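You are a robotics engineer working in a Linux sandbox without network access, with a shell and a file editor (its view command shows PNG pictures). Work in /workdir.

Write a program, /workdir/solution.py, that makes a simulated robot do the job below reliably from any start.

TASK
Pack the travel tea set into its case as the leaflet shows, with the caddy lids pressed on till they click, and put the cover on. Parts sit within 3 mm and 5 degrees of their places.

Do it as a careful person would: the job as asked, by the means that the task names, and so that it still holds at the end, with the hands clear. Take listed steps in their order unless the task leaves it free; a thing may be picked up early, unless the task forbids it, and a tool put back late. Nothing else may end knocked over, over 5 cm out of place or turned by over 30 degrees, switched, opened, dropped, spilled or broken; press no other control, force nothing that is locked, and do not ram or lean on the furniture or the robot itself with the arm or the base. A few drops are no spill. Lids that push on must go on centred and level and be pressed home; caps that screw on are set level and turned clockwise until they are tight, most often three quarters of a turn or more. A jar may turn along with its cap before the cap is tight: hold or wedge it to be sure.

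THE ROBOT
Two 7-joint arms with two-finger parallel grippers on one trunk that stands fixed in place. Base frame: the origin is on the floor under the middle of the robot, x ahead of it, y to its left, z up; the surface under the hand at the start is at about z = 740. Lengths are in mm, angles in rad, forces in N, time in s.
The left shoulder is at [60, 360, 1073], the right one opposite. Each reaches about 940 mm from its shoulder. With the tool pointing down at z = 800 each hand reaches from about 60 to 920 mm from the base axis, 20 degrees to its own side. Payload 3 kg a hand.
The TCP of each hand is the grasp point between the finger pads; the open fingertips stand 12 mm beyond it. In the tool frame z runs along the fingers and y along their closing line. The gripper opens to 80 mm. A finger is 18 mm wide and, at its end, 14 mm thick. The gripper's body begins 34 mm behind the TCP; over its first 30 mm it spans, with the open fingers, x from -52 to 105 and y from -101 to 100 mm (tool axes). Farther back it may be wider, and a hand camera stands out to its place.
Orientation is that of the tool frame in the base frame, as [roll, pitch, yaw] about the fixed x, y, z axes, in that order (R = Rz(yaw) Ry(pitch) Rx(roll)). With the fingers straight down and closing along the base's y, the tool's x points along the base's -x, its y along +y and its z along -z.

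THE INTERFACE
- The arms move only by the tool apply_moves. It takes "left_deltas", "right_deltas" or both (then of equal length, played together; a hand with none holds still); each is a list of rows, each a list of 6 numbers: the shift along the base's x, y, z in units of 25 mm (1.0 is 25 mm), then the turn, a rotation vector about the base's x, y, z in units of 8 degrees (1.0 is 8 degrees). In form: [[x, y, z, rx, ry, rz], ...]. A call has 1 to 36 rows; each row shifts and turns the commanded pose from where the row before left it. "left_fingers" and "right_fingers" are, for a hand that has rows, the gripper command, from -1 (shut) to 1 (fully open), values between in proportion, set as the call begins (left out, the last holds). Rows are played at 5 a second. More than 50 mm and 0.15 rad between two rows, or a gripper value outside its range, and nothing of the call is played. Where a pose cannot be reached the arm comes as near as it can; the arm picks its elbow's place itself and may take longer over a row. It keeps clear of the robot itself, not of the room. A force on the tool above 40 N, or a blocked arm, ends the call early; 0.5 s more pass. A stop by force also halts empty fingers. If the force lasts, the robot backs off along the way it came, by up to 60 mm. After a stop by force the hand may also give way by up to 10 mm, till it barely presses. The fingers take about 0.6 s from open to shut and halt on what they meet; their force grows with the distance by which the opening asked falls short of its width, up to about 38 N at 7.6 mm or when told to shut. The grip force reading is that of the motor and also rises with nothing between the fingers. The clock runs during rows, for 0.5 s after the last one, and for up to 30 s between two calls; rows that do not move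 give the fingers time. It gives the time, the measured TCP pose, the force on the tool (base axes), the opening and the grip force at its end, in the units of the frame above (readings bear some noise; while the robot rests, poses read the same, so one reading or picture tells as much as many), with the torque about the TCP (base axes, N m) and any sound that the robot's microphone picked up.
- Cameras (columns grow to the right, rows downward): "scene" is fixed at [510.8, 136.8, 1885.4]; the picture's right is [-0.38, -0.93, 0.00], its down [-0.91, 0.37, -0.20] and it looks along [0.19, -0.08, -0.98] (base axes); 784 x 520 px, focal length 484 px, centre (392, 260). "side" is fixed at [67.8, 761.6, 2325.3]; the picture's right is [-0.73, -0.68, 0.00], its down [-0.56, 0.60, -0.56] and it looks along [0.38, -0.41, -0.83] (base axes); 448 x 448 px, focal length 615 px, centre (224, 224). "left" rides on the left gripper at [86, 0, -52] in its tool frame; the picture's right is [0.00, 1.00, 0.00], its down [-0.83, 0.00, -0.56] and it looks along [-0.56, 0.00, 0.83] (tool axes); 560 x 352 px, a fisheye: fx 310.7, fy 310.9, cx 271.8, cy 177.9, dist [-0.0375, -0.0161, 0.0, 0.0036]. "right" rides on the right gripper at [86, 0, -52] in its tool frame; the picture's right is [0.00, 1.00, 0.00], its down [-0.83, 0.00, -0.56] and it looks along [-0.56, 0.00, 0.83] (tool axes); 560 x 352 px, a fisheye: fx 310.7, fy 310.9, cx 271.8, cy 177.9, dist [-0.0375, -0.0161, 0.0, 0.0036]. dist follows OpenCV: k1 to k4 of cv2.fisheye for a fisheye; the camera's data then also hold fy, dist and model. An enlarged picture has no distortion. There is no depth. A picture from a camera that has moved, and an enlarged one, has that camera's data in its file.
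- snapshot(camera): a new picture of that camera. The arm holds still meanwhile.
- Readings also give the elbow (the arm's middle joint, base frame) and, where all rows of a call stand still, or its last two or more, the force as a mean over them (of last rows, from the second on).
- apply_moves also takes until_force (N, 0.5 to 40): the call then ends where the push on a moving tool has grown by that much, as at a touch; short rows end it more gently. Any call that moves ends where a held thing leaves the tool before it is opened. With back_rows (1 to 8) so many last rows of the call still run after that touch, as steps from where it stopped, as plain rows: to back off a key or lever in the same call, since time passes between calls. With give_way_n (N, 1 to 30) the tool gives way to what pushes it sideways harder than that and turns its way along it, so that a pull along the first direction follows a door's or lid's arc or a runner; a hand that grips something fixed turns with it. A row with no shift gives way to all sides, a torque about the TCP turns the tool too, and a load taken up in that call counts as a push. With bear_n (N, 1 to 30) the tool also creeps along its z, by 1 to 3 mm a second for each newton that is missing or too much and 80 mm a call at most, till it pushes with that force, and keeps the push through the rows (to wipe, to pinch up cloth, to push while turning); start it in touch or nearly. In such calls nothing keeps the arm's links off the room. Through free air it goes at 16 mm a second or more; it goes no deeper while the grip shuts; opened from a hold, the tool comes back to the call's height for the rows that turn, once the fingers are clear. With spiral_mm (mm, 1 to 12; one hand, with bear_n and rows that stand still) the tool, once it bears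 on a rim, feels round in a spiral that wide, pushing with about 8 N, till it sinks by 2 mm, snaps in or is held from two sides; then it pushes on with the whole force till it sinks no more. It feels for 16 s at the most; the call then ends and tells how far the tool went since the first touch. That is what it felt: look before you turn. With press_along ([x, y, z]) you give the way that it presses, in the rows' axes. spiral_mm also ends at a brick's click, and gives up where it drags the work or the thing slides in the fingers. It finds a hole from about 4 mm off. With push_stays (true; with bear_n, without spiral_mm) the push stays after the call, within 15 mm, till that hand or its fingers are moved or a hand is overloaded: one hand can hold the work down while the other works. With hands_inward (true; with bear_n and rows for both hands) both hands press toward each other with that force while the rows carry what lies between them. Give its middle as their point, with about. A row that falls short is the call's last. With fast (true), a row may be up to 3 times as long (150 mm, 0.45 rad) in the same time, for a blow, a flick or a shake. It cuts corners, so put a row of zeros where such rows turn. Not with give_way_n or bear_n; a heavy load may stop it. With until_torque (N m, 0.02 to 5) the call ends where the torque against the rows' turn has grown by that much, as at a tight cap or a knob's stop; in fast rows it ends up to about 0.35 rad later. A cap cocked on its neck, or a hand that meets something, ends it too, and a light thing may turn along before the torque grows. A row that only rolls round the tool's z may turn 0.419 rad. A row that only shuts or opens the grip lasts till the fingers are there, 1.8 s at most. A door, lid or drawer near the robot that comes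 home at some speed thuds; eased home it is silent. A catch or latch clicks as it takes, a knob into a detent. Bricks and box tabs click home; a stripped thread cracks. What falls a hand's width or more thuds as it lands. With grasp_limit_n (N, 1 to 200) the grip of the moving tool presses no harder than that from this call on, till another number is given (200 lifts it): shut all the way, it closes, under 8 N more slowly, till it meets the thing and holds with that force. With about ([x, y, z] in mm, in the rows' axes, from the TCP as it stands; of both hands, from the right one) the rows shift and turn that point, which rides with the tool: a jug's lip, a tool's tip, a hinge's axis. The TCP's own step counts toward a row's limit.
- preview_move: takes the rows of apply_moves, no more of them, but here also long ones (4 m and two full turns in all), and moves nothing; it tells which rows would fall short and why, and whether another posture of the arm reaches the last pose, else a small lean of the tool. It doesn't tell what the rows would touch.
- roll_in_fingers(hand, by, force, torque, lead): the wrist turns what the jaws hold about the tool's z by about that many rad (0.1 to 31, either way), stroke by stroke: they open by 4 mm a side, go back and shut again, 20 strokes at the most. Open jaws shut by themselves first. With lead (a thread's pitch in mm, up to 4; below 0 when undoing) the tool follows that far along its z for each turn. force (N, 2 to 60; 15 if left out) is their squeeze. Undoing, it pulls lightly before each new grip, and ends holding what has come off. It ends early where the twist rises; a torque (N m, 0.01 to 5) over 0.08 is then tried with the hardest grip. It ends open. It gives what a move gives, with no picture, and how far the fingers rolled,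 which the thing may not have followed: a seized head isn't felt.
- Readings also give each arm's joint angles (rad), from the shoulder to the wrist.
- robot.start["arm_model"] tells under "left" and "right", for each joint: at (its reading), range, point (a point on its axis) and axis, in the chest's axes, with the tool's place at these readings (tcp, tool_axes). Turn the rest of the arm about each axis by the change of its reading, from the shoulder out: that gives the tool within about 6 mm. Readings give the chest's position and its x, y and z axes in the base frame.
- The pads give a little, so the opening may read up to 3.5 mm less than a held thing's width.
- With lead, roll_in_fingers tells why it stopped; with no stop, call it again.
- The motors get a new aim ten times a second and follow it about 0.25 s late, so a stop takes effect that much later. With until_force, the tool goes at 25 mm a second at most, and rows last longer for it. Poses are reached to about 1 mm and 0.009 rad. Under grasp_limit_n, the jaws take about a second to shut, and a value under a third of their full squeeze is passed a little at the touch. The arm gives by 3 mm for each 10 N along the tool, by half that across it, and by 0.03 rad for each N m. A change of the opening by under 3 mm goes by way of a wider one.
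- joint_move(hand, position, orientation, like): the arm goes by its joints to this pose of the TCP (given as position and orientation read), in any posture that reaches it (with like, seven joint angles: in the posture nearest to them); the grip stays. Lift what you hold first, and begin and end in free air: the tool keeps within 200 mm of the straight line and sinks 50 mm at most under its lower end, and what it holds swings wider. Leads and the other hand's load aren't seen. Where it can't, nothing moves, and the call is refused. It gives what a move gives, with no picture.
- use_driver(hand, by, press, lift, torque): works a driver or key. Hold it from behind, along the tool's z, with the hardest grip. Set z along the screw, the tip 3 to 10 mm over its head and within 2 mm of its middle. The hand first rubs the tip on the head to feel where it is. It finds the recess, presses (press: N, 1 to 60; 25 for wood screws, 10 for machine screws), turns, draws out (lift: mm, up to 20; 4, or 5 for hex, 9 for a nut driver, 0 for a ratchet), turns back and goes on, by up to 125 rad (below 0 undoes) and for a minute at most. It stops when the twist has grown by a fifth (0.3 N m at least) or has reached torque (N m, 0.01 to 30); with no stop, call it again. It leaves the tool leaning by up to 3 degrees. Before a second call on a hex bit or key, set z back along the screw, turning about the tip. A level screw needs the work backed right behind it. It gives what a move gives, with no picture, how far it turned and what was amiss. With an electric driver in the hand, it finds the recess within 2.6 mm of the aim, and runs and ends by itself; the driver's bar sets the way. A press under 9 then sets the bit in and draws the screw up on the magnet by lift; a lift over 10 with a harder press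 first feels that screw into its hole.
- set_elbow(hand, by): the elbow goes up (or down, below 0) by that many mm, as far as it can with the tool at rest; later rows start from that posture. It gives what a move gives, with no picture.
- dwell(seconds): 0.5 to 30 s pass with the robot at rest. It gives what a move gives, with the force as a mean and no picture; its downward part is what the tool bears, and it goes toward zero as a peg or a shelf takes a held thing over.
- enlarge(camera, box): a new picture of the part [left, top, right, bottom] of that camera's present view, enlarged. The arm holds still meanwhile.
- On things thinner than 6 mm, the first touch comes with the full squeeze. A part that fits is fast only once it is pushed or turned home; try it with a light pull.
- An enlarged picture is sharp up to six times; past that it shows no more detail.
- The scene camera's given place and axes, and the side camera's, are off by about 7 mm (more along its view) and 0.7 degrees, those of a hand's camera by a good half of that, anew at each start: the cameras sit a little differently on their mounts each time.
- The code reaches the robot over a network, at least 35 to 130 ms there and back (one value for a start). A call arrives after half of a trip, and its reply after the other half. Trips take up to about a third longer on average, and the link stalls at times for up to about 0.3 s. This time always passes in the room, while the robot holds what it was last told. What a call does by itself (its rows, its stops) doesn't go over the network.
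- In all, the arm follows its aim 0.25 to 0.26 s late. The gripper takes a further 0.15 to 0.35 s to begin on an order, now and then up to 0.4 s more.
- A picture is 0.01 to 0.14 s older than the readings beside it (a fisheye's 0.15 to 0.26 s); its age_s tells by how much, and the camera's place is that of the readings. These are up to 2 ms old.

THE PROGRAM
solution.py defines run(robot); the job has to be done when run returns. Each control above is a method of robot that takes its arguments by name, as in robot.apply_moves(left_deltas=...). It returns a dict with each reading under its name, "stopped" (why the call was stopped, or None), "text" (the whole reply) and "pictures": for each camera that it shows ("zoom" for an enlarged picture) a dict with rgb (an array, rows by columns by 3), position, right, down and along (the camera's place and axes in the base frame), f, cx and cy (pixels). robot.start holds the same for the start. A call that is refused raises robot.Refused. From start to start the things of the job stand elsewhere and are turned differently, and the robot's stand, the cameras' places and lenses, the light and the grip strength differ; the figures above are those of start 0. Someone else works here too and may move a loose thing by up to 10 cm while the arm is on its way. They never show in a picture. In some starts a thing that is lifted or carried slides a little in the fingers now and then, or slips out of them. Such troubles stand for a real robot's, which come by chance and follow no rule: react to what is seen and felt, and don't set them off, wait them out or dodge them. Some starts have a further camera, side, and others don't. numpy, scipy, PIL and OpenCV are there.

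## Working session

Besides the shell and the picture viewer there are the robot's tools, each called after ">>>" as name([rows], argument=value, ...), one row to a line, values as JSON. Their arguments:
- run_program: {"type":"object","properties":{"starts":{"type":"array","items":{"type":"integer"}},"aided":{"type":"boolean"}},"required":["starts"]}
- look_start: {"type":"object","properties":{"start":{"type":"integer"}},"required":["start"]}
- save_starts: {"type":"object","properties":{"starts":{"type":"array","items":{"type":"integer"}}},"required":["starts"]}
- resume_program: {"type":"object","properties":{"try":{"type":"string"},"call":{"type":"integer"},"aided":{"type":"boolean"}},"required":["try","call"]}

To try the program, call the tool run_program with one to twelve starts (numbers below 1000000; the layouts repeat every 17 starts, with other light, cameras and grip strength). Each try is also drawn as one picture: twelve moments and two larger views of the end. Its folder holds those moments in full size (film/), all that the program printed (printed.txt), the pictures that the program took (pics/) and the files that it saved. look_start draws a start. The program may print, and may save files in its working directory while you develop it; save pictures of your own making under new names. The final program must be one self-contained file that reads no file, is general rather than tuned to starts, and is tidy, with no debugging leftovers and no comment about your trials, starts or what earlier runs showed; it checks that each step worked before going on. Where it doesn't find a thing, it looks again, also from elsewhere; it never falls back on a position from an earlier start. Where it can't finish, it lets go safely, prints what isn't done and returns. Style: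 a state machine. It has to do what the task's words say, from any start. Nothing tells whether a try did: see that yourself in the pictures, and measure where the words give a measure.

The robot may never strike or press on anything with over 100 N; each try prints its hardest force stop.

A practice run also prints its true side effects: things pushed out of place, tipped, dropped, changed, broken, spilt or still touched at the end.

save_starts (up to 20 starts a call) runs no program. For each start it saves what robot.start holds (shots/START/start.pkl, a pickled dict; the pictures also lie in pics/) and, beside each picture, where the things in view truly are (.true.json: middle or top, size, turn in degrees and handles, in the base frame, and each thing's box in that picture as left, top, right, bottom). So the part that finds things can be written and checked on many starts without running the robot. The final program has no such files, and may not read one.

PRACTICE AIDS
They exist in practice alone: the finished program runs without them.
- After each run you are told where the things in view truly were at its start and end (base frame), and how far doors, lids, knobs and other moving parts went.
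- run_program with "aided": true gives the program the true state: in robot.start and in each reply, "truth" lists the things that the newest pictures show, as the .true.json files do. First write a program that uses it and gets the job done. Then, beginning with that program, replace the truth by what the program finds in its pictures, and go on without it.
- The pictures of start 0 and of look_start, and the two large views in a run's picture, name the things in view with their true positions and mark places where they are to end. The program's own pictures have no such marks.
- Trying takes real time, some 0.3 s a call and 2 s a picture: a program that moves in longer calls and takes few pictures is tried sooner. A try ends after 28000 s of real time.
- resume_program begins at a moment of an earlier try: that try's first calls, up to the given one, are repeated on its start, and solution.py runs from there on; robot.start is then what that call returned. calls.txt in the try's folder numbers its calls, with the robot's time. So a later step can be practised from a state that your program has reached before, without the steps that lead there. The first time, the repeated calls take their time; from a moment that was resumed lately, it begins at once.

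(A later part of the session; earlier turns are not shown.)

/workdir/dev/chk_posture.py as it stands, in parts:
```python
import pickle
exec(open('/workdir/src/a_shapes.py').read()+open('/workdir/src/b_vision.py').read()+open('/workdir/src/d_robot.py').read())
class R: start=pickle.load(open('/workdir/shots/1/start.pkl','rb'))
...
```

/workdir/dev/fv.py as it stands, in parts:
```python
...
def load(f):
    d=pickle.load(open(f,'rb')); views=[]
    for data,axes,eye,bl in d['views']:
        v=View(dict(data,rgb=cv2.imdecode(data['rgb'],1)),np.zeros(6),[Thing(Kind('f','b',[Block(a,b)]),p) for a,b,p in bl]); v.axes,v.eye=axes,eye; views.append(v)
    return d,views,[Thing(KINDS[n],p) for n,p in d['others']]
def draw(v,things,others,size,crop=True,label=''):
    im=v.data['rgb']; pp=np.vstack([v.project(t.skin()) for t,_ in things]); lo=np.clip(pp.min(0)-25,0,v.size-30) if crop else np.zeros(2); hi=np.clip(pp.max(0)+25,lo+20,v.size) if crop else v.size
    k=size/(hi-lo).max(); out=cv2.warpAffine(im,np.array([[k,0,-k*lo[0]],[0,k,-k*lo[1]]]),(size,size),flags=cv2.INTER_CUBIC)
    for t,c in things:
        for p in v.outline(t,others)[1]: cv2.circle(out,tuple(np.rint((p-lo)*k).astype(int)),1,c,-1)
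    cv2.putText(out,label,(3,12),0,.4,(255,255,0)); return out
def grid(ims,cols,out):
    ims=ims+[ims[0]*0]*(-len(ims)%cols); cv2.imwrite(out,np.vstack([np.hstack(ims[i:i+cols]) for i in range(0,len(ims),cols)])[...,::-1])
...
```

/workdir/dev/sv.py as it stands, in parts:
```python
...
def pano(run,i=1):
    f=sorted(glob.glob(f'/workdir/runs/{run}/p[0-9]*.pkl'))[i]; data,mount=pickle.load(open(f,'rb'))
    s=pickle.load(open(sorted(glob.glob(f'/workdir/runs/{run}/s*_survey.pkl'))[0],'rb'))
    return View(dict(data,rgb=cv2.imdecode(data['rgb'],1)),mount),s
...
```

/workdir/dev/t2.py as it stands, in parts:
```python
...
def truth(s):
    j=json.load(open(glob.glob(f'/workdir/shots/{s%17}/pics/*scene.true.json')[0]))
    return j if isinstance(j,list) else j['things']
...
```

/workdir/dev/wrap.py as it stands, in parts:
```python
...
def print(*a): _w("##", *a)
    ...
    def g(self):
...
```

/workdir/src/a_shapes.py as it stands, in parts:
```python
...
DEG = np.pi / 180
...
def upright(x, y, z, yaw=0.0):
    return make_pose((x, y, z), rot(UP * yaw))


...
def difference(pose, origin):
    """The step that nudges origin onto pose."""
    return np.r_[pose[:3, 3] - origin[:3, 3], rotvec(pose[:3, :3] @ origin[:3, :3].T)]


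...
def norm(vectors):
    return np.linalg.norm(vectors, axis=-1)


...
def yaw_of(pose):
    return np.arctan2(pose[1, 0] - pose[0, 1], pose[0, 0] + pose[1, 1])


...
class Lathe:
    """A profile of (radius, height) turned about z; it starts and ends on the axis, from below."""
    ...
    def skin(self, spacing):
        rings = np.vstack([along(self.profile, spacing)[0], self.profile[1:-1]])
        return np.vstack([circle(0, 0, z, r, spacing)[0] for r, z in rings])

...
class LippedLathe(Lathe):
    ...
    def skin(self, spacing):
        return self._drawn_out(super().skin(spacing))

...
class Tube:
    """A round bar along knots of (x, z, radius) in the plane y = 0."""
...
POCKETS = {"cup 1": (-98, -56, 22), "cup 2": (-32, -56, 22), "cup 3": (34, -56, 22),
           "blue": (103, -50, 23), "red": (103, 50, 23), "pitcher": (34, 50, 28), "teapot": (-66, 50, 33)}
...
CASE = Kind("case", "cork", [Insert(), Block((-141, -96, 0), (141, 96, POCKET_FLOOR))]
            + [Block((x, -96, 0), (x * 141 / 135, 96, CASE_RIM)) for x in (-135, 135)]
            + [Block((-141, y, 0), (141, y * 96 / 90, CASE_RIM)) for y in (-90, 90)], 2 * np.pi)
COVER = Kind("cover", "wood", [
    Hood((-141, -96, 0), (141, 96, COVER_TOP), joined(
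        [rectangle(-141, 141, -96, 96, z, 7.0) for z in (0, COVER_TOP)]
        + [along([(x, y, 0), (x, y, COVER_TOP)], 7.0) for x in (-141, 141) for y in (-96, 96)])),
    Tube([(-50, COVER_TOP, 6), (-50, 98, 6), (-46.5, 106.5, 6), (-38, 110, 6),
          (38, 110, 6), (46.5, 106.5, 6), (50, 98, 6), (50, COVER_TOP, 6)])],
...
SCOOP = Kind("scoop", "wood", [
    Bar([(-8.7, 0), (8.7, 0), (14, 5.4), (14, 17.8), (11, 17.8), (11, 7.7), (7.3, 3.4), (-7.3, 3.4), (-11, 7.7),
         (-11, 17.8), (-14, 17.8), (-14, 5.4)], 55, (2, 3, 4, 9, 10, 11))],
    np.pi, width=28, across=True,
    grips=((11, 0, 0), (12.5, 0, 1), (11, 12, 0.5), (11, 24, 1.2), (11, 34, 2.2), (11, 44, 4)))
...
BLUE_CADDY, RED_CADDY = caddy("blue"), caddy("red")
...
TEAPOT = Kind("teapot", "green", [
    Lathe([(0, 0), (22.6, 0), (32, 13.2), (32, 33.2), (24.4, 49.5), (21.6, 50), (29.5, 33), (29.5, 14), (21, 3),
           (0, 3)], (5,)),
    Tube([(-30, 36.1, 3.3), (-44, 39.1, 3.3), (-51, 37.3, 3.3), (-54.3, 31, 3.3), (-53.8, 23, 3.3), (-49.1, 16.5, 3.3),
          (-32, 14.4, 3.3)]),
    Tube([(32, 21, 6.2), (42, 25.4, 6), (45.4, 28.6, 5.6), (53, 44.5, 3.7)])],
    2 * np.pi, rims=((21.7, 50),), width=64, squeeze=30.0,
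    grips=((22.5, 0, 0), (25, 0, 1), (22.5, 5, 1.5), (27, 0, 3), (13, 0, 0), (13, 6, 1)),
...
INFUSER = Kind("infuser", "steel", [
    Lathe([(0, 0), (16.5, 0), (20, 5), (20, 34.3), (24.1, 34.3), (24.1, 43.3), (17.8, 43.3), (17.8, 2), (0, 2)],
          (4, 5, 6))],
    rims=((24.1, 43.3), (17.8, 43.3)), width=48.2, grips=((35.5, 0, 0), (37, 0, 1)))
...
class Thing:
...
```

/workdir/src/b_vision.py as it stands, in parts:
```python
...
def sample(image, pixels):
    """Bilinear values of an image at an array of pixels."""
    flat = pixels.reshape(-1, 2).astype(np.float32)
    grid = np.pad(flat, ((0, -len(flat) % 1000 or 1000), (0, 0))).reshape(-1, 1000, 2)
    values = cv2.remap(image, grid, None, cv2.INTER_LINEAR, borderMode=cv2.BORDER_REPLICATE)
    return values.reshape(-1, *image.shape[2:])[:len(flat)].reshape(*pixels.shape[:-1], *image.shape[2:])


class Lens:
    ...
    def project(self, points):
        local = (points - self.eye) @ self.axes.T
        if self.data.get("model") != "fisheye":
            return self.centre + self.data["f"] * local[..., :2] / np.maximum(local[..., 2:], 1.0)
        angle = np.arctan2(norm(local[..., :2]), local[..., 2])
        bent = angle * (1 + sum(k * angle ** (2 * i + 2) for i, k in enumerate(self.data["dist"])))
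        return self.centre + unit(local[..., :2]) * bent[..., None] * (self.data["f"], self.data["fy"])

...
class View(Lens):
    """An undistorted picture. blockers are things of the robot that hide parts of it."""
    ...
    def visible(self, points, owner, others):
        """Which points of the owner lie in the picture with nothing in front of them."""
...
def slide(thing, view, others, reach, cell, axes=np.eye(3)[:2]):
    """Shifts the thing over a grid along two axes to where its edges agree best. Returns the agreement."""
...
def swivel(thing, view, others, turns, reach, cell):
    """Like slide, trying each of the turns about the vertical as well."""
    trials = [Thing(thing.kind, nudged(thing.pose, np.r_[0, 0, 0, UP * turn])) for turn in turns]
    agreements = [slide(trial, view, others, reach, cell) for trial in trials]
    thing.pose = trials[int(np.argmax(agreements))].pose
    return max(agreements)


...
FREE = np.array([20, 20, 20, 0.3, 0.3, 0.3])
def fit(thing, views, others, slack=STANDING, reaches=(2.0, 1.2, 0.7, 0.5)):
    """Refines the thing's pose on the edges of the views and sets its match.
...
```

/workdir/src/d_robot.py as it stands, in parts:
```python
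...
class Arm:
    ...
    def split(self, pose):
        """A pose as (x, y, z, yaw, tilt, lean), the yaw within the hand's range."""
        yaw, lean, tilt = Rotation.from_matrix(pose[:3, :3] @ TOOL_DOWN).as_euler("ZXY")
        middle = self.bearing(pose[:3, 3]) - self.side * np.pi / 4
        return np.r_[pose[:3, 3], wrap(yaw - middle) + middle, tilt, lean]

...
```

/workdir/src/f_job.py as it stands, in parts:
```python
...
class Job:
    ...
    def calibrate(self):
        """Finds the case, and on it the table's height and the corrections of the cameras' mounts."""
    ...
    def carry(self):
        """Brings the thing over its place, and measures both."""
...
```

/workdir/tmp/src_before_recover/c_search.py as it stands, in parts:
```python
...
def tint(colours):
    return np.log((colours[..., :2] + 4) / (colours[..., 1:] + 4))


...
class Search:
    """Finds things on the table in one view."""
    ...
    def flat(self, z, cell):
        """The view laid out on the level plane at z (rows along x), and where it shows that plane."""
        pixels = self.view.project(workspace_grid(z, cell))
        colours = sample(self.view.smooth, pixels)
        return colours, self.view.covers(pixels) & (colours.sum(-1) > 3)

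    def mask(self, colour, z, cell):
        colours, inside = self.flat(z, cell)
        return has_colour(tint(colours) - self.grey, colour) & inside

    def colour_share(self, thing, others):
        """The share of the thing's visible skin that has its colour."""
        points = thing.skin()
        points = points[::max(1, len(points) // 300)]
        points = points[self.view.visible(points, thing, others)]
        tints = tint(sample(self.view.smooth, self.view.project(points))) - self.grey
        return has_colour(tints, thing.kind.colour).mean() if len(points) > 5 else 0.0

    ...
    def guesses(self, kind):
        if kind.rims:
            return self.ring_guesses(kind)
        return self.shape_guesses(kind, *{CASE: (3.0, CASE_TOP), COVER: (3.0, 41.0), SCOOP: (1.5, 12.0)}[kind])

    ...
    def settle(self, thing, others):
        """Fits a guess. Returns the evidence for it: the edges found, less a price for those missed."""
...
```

```bash
cd /workdir && python - <<'E'
import re
s=open('src/a_shapes.py').read()
a=s.index('    Lathe([(0, 0), (22.6, 0)'); b=s.index('    2 * np.pi, rims=((21.7, 50),)')
s=s[:a]+'''    Lathe([(0, 0), (22, 0), (31.7, 14.2), (31.7, 33.5), (24.2, 49.2), (22.7, 50.2), (21.4, 49.1), (29.5, 33),
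           (29.5, 14), (21, 3), (0, 3)], (6,)),
    Tube([(-30, 36.5, 3.3), (-44, 39.3, 3.3), (-50.6, 37.8, 3.3), (-54.2, 31, 3.3), (-53.4, 23, 3.3),
          (-48.1, 17.2, 3.3), (-32, 14.7, 3.3)]),
    Tube([(32, 22.3, 6.4), (41.1, 25.8, 5.8), (44.7, 28.9, 5.5), (52.2, 44.5, 3.7)])],
'''+s[b:].replace('rims=((21.7, 50),)','rims=((21.5, 49.2),)')
open('src/a_shapes.py','w').write(s)
E
cat > tmp/x.py <<'E'
exec(open('/workdir/dev/sv.py').read().split("if __name__")[0])
ims=[]
for run,kind,pose in (('017_start18',BLUE_CADDY,upright(719,-330,740.5)),('017_start25',COVER,upright(912,257,740.4,90*DEG)),('017_start19',TEAPOT,upright(939,-234,740.4,-77*DEG))):
    v,s=pano(run); S=Search(v,s['table']); t=Thing(kind,pose); known=[Thing(CASE,s['case'])]
    print(run,'grey',S.grey,[ (g[:2,3].round().tolist(),round(yaw_of(g)/DEG)) for g in S.guesses(kind)][:24])
    if kind is not TEAPOT: print(' evidence',S.settle(t,known),t.match,S.colour_share(t,known),t.position)
    else:
        for a in range(-180,180,8):
            u=Thing(kind,upright(939,-234,740.4,a*DEG)); print(a,round(float(slide(u,v,known,3,1.)),2),round(S.colour_share(u,known),2),end=' | ')
    ims.append(draw(v,[(t,(255,0,255))],known,500))
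grid(ims,3,'tmp/a.png')
E
python tmp/x.py
```

```text
Traceback (most recent call last):
  File "/workdir/tmp/x.py", line 1, in <module>
    exec(open('/workdir/dev/sv.py').read().split("if __name__")[0])
    ~~~~^^^^^^^^^^^^^^^^^^^^^^^^^^^^^^^^^^^^^^^^^^^^^^^^^^^^^^^^^^^
  File "<string>", line 2
    exec(open('/workdir/dev/fv.py').read().split("
                                                 ^
SyntaxError: unterminated string literal (detected at line 2)
```

View /workdir/tmp/a.png

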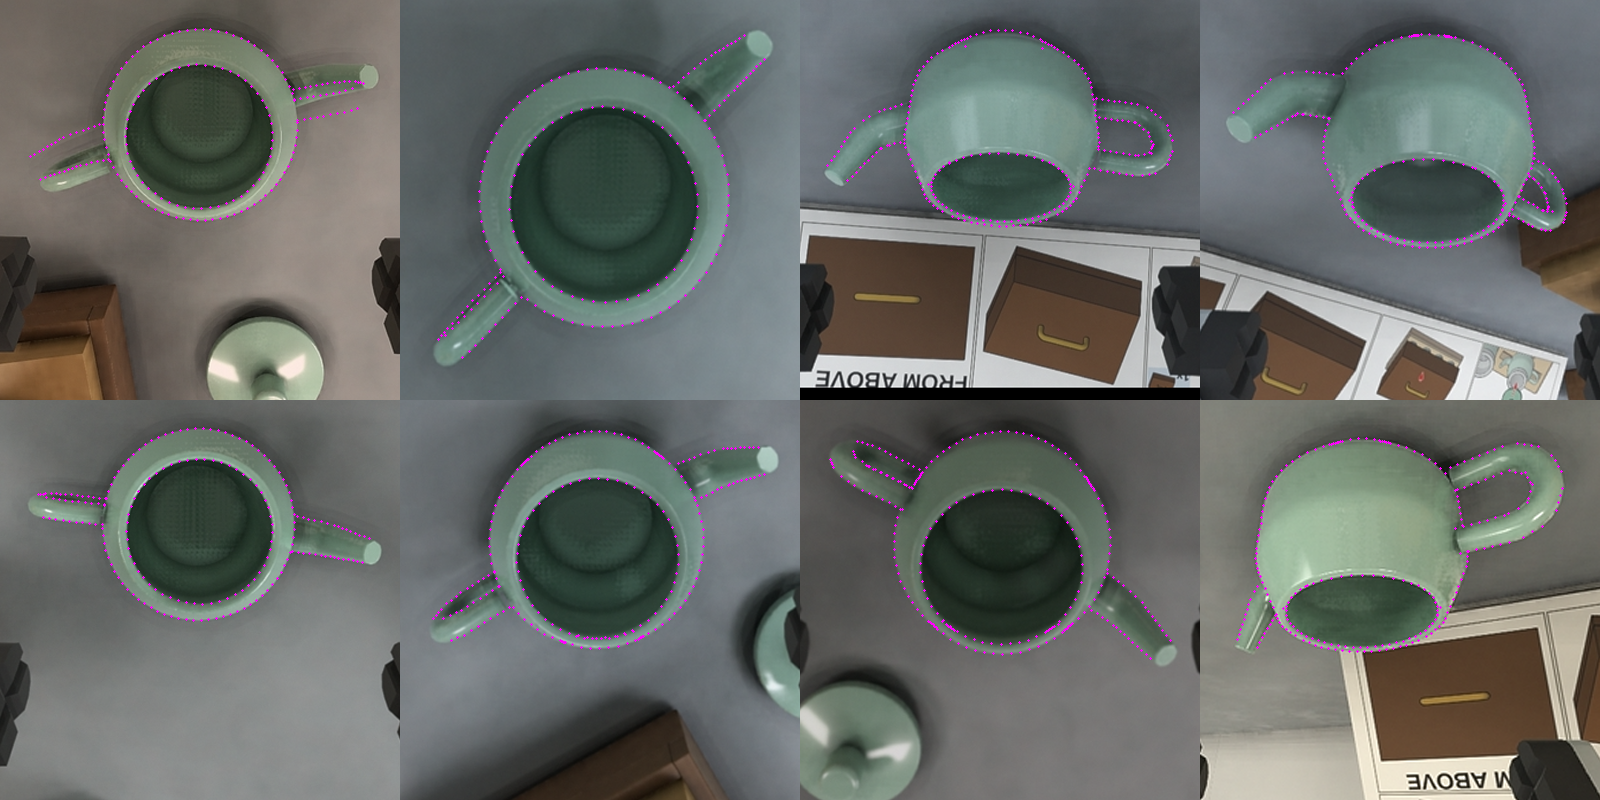

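```bash
cd /workdir && python - <<'E'
s=open('dev/fv.py').read(); open('dev/lib.py','w').write(s.split("if __name__")[0])
v=open('dev/sv.py').read()
head,main=v.split("if __name__=='__main__':")
open('dev/lib.py','a').write(head.split('\n',2)[2])
open('dev/sv.py','w').write("exec(open('/workdir/dev/lib.py').read())\nif 1:"+main)
E
sed -i "1s/.*/exec(open('\/workdir\/dev\/lib.py').read())/" tmp/x.py; python tmp/x.py
```

```text
017_start18 grey [-0.01 -0.02] [([884.0, -470.0], 0), ([744.0, -265.0], 0), ([719.0, -329.0], 0), ([689.0, -107.0], 0), ([689.0, -42.0], 0), ([918.0, -214.0], 0), ([689.0, 22.0], 0), ([900.0, -358.0], 0), ([906.0, -360.0], 0), ([900.0, -365.0], 0), ([640.0, -366.0], 0), ([821.0, -368.0], 0), ([696.0, -173.0], 0), ([639.0, -289.0], 0), ([752.0, 145.0], 0), ([791.0, -176.0], 0), ([794.0, -171.0], 0), ([666.0, 242.0], 0), ([758.0, 142.0], 0), ([759.0, 217.0], 0), ([765.0, 216.0], 0), ([650.0, 328.0], 0), ([644.0, 156.0], 0), ([761.0, 343.0], 0)]
 evidence 49.803403472900385 0.7192525863647461 0.11458333333333333 [ 718.31 -329.8   740.5 ]
017_start25 grey [-0.04 -0.  ] [([941.0, 195.0], 0), ([896.0, 195.0], 0), ([899.0, 195.0], 0)]
 evidence 163.4754400253296 0.8301985263824463 0.6571428571428571 [912.93 256.6  740.4 ]
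017_start19 grey [-0.01  0.01] [([714.0, -92.0], 0), ([938.0, -234.0], 0), ([712.0, -27.0], 0), ([710.0, 39.0], 0), ([722.0, -160.0], 0), ([820.0, -157.0], 0), ([642.0, -246.0], 0), ([642.0, -373.0], 0), ([818.0, -442.0], 0), ([715.0, -356.0], 0), ([715.0, -263.0], 0), ([801.0, -342.0], 0), ([898.0, -391.0], 0), ([898.0, -396.0], 0), ([755.0, 161.0], 0), ([673.0, 324.0], 0), ([760.0, 243.0], 0), ([673.0, 227.0], 0), ([637.0, 156.0], 0), ([749.0, 313.0], 0), ([817.0, -254.0], 0), ([822.0, -95.0], 0), ([812.0, -88.0], 0), ([643.0, 165.0], 0)]
-180 0.61 0.84 | -172 0.62 0.85 | -164 0.62 0.85 | -156 0.59 0.83 | -148 0.59 0.85 | -140 0.61 0.85 | -132 0.62 0.85 | -124 0.61 0.85 | -116 0.61 0.83 | -108 0.62 0.85 | -100 0.64 0.84 | -92 0.65 0.84 | -84 0.7 0.93 | -76 0.83 0.97 | -68 0.64 0.88 | -60 0.57 0.83 | -52 0.52 0.84 | -44 0.52 0.85 | -36 0.53 0.85 | -28 0.54 0.86 | -20 0.54 0.86 | -12 0.54 0.86 | -4 0.54 0.85 | 4 0.54 0.85 | 12 0.54 0.86 | 20 0.54 0.86 | 28 0.51 0.86 | 36 0.54 0.85 | 44 0.54 0.86 | 52 0.54 0.87 | 60 0.54 0.87 | 68 0.53 0.86 | 76 0.53 0.86 | 84 0.58 0.84 | 92 0.62 0.89 | 100 0.6 0.91 | 108 0.61 0.94 | 116 0.59 0.88 | 124 0.55 0.83 | 132 0.53 0.84 | 140 0.53 0.84 | 148 0.57 0.85 | 156 0.62 0.86 | 164 0.61 0.85 | 172 0.61 0.83 | 
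```

View /workdir/tmp/a.png

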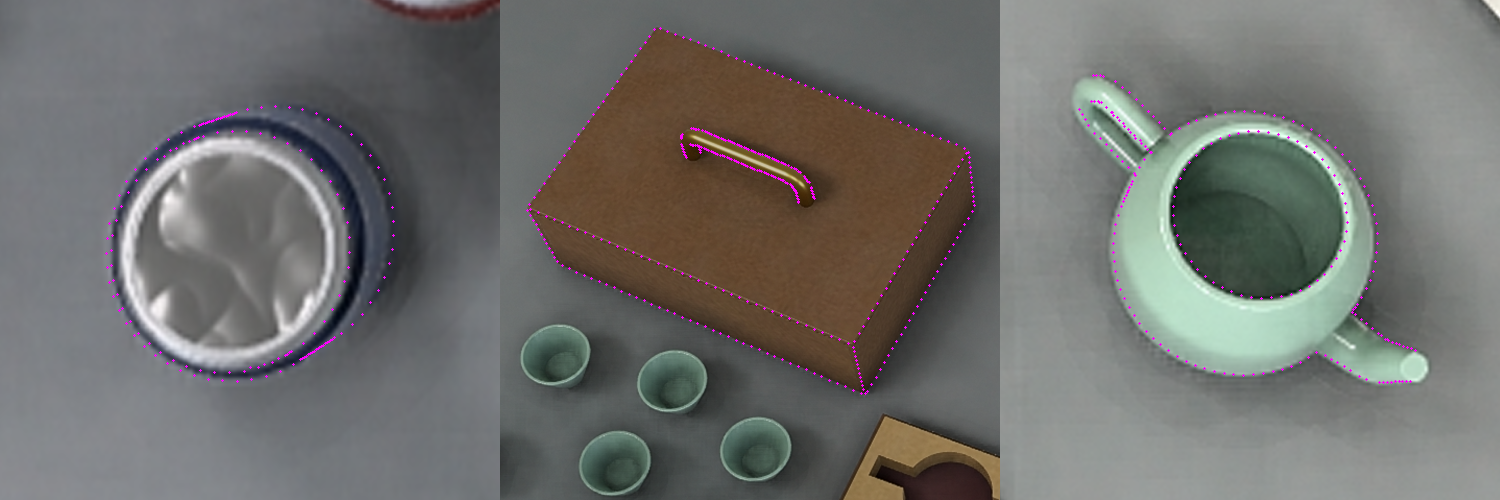

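```bash
cd /workdir && cat > tmp/x.py <<'E'
exec(open('/workdir/dev/lib.py').read())
for run in [f'017_start{s}' for s in (18,19,20,21,22,23,25,26,27,28)]:
    v,s=pano(run); S=Search(v,s['table']); truth=ast.literal_eval(open(f'/workdir/runs/{run}/truth.txt').readline())[1]; out=[]
    for x in truth:
        k=NAMES.get(x['name'])
        if k in (BLUE_CADDY,RED_CADDY,COVER,SCOOP,INFUSER):
            t=Thing(k,upright(*x['centre'][:2],s['table'],(x['yaw']+(90 if k is COVER and 0 else 0))*DEG)); fit(t,[v],[])
            p=t.skin(); p=p[v.visible(p,t,[])]; ti=tint(sample(v.smooth,v.project(p)))-S.grey; st=norm(ti); hue=np.arctan2(ti[:,1],ti[:,0])/DEG
            if k in (COVER,SCOOP): out.append(f'{k.name} hue{np.percentile(hue,[10,50,90]).round()} s{np.median(st):.2f}')
            else:
                b=((hue+155)%360<75); r=((hue+20)%360<48)
                out.append(f'{k.name} b{(b&(st>.2)).mean():.2f}/{(b&(st>.12)).mean():.2f} r{(r&(st>.2)).mean():.2f}')
    c=s['case']; d=lambda key,side:norm(carry(c,np.r_[POCKETS[key][:2],0])[:2]-(60,360*side)).round()
    print(run[-2:],S.grey,'|'.join(out),'  tp',d('teapot',-1),'cup3',d('cup 3',1))
E
python tmp/x.py; grep -n -m3 -B12 -A3 'do not agree' runs/017_start21/log.txt | cut -c1-170 | head -40
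```

```text
18 [-0.01 -0.02] infuser b0.00/0.00 r0.00|red caddy b0.00/0.00 r0.62|blue caddy b0.08/0.38 r0.00|scoop hue[34. 42. 46.] s0.33|cover hue[37. 44. 47.] s0.42   tp 813.0 cup3 778.0
19 [-0.01  0.01] infuser b0.00/0.00 r0.00|red caddy b0.00/0.00 r0.62|blue caddy b0.22/0.50 r0.00|scoop hue[38. 44. 49.] s0.38|cover hue[39. 46. 49.] s0.44   tp 846.0 cup3 793.0
20 [-0.06 -0.01] infuser b0.00/0.00 r0.00|red caddy b0.00/0.00 r0.58|blue caddy b0.17/0.43 r0.00|scoop hue[35. 43. 47.] s0.38|cover hue[36. 46. 49.] s0.43   tp 843.0 cup3 791.0
21 [-0.06 -0.06] infuser b0.00/0.00 r0.00|red caddy b0.00/0.00 r0.53|blue caddy b0.18/0.44 r0.00|scoop hue[33. 44. 48.] s0.39|cover hue[35. 45. 48.] s0.42   tp 856.0 cup3 811.0
22 [-0.07 -0.02] infuser b0.00/0.00 r0.00|red caddy b0.00/0.00 r0.63|blue caddy b0.37/0.54 r0.00|scoop hue[37. 45. 50.] s0.44|cover hue[37. 46. 50.] s0.44   tp 839.0 cup3 805.0
23 [-0.02 -0.05] infuser b0.00/0.00 r0.00|red caddy b0.00/0.00 r0.58|blue caddy b0.24/0.47 r0.00|scoop hue[33. 42. 46.] s0.39|cover hue[35. 45. 48.] s0.42   tp 826.0 cup3 782.0
25 [-0.04 -0.  ] infuser b0.00/0.00 r0.00|red caddy b0.00/0.00 r0.63|blue caddy b0.37/0.59 r0.00|scoop hue[33. 44. 48.] s0.44|cover hue[37. 46. 49.] s0.45   tp 791.0 cup3 757.0
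26 [0.04 0.03] infuser b0.00/0.00 r0.00|red caddy b0.00/0.00 r0.60|blue caddy b0.31/0.50 r0.00|scoop hue[34. 44. 50.] s0.41|cover hue[36. 46. 49.] s0.44   tp 821.0 cup3 788.0
27 [0.02 0.06] infuser b0.00/0.00 r0.00|red caddy b0.00/0.00 r0.63|blue caddy b0.15/0.43 r0.00|scoop hue[38. 43. 49.] s0.39|cover hue[38. 46. 48.] s0.43   tp 849.0 cup3 814.0
28 [0. 0.] infuser b0.00/0.00 r0.00|red caddy b0.00/0.00 r0.62|blue caddy b0.20/0.49 r0.00|scoop hue[36. 44. 48.] s0.39|cover hue[37. 46. 49.] s0.44   tp 836.0 cup3 791.0
5-  c6 t15.3 l n16 d[ 19.2  30.1 -10.2] -> [709.3 -37.2 934.4] ytl[-39.7  -0.1 -22.2] F[ 0.5 -0.3  0.1] w80.1 g0.0 {'left_fingers': 1.0}  
6-  c8 t18.2 l n11 d[49.  57.3  0.4] -> [758.   19.3 934.7] ytl[-39.3  -0.2  21.9] F[ 0.1  0.  -0.6] w80.1 g0.1 {'left_fingers': 1.0}  
7-  c10 t22.5 l n18 d[22.4  1.5 -0.5] -> [781.8  21.2 934.9] ytl[-119.6    0.3   14.1] F[ 0.2 -0.3  0.4] w80.1 g0.0 {'left_fingers': 1.0}  
8-  c12 t27.2 l n20 d[  1.7 -72.  -14.1] -> [782.3 -50.1 920. ] ytl[-189.4   17.7    0.1] F[ 0.  -0.3 -0.1] w80.1 g0.0 {'left_fingers': 1.0}  
9-  c14 t39.0 l n36 d[  -1.4  104.9 -124.2] -> [780.8  56.2 796. ] ytl[-23.2   0.2  -0. ] F[-0.5 -0.5  0.4] w0.0 g19.9 {'left_fingers': -1.0}  
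10-  c15 t41.9 l n16 d[  0.1  -1.4 -14.2] -> [782.   53.3 788.3] ytl[-23.2   0.1  -0. ] F[ 0.2 -0.2  0.4] w0.0 g20.0 {'until_force': 4.0} STOP row 11 (left hand): the for
11-  c16 t49.4 l n20 d[-372.   376.8  244.7] -> [ 408.4  432.7 1032.5] ytl[-0.1 -0.4  0.1] F[-0.4  0.7  0.6] w79.8 g0.1 {'left_fingers': 1.0}  
12-  c17 t53.6 r n18 d[283.2 402.  -88.2] -> [692.9 -26.8 944. ] ytl[-17.1  -7.8   0. ] F[ 0.1  0.6 -1.3] w80.0 g0.0 {'right_fingers': 1.0}  
13-  c19 t57.5 r n16 d[ 57.  -95.9  -8.9] -> [ 750.3 -122.7  935.1] ytl[ 32.8  -0.1 -22. ] F[-0.1 -0.7  0.1] w80.0 g0.0 {'right_fingers': 1.0}  
14-  c21 t60.3 r n11 d[-41.4  63.6  -0. ] -> [709.8 -58.6 935.3] ytl[32.7  0.  21.8] F[-0.4  0.   0. ] w80.0 g0.0 {'right_fingers': 1.0}  
15-  c23 t65.4 r n22 d[ 62.  -67.5  -0.8] -> [ 771.5 -127.2  934.6] ytl[112.8  -0.1 -13.7] F[-0.1 -0.8 -0.4] w80.0 g0.1 {'right_fingers': 1.0}  
16-  c25 t70.1 r n20 d[ 11.8  71.9 -13.5] -> [782.8 -55.6 919.6] ytl[182.9  18.    0.2] F[-0.2  0.7  0.1] w80.0 g0.0 {'right_fingers': 1.0}  
17:## calibrate: the right camera's views of the case do not agree
18-RECOVER 
19-CALIBRATE 
20-  c27 t79.7 r n34 d[-372.8 -374.3  113.4] -> [ 410.1 -429.9 1033.9] ytl[-0.3 -0.  -0.4] F[0.1 0.3 0.2] w80.0 g0.1 {'right_fingers': 1.0}  
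```

```bash
cd /workdir && ls runs/017_start21/pics | head -30 | tr '\n' ' '; cat > tmp/x.py <<'E'
exec(open('/workdir/dev/lib.py').read())
import json
v,s=pano('017_start25'); S=Search(v,s['table']); m=S.mask('wood',s['table']+41,3.0); fl=S.flat(s['table']+41,3.0)[0]
im=np.vstack([fl,np.dstack([m*255]*3)]).astype(np.uint8); cv2.imwrite('tmp/a.png',cv2.resize(im,None,fx=2.5,fy=2.5)[...,::-1])
print(v.eye)
E
python tmp/x.py
```

```text
000_left.json 000_left.png 000_right.json 000_right.png 000_scene.json 000_scene.png 000_side.json 000_side.png 003_scene.json 003_scene.png 006_zoom.json 006_zoom.png 008_zoom.json 008_zoom.png 011_zoom.json 011_zoom.png 013_zoom.json 013_zoom.png 016_zoom.json 016_zoom.png 023_zoom.json 023_zoom.png 026_zoom.json 026_zoom.png 028_zoom.json 028_zoom.png 031_zoom.json 031_zoom.png 033_zoom.json 033_zoom.png [ 383.83 -273.43 1830.39]
```

View /workdir/tmp/a.png

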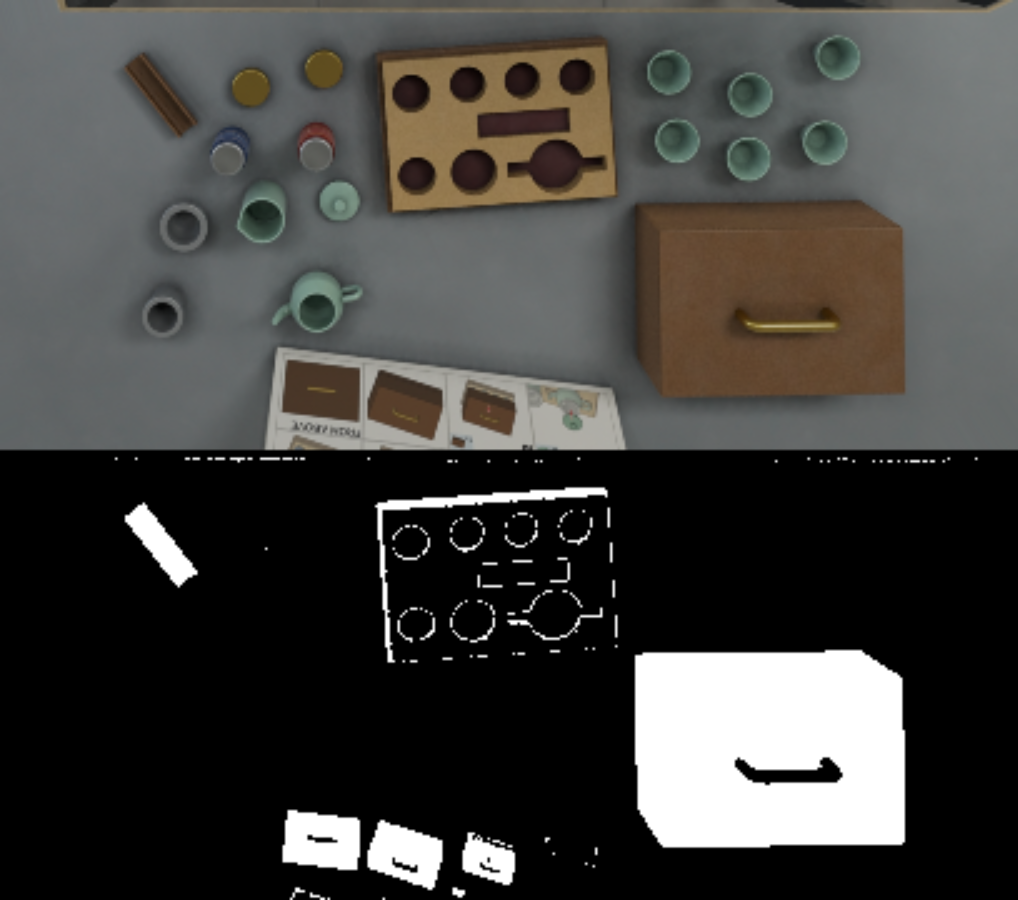

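```bash
cd /workdir && cat > tmp/x.py <<'E'
exec(open('/workdir/dev/lib.py').read())
import json
ims=[]; s=pickle.load(open(sorted(glob.glob('runs/017_start21/s*_survey.pkl'))[0],'rb'))
views=[]
for n in (23,26,28,31,33):
    d=json.load(open(f'runs/017_start21/pics/{n:03d}_zoom.json')); d={k:(np.array(x) if isinstance(x,list) else x) for k,x in d.items()}; d['rgb']=cv2.imread(f'runs/017_start21/pics/{n:03d}_zoom.png')[...,::-1]
    v=View(d,np.zeros(6)); views.append(v); seen=Thing(CASE,s['case']); swivel(seen,v,[],np.arange(-4.5,4.6,1.5)*DEG,48,3.0); m=fit(seen,[v],[],FREE,(5,3,2,1.2,.8,.8)); print(n,m,difference(seen.pose,s['case'])); ims.append(draw(v,[(seen,(255,0,255))],[],500,False))
grid(ims,3,'tmp/a.png')
print(calibrate(views,Thing(CASE,s['case']),[],np.zeros(6),[30,30,1e-6,1e-6,1e-6,.1]))
print(s['mounts'])
E
python tmp/x.py
```

```text
23 0.9920971989631653 [ 2.48 -3.18 -6.22  0.01 -0.   -0.01]
26 0.9177752733230591 [ 4.73 -1.33 -3.94  0.01 -0.   -0.01]
28 0.852153480052948 [ 0.54 -0.18 -5.97  0.    0.01 -0.01]
31 0.9955675005912781 [ 2.41  3.53 -5.52  0.    0.01 -0.01]
33 0.9529843926429749 [-0.62  2.57 -6.88 -0.    0.   -0.01]
(array([ 1.85,  0.85, -5.93,  0.  , -0.  ,  0.01]), 0.46257278366854365)
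{'scene': array([ 5.74, -3.03, 15.38,  0.01,  0.  ,  0.01]), 'left': array([ 3.58, -0.8 , -1.14,  0.  , -0.01, -0.  ]), 'right': array([ 1.83,  1.06, -5.96,  0.  , -0.  ,  0.01])}
```

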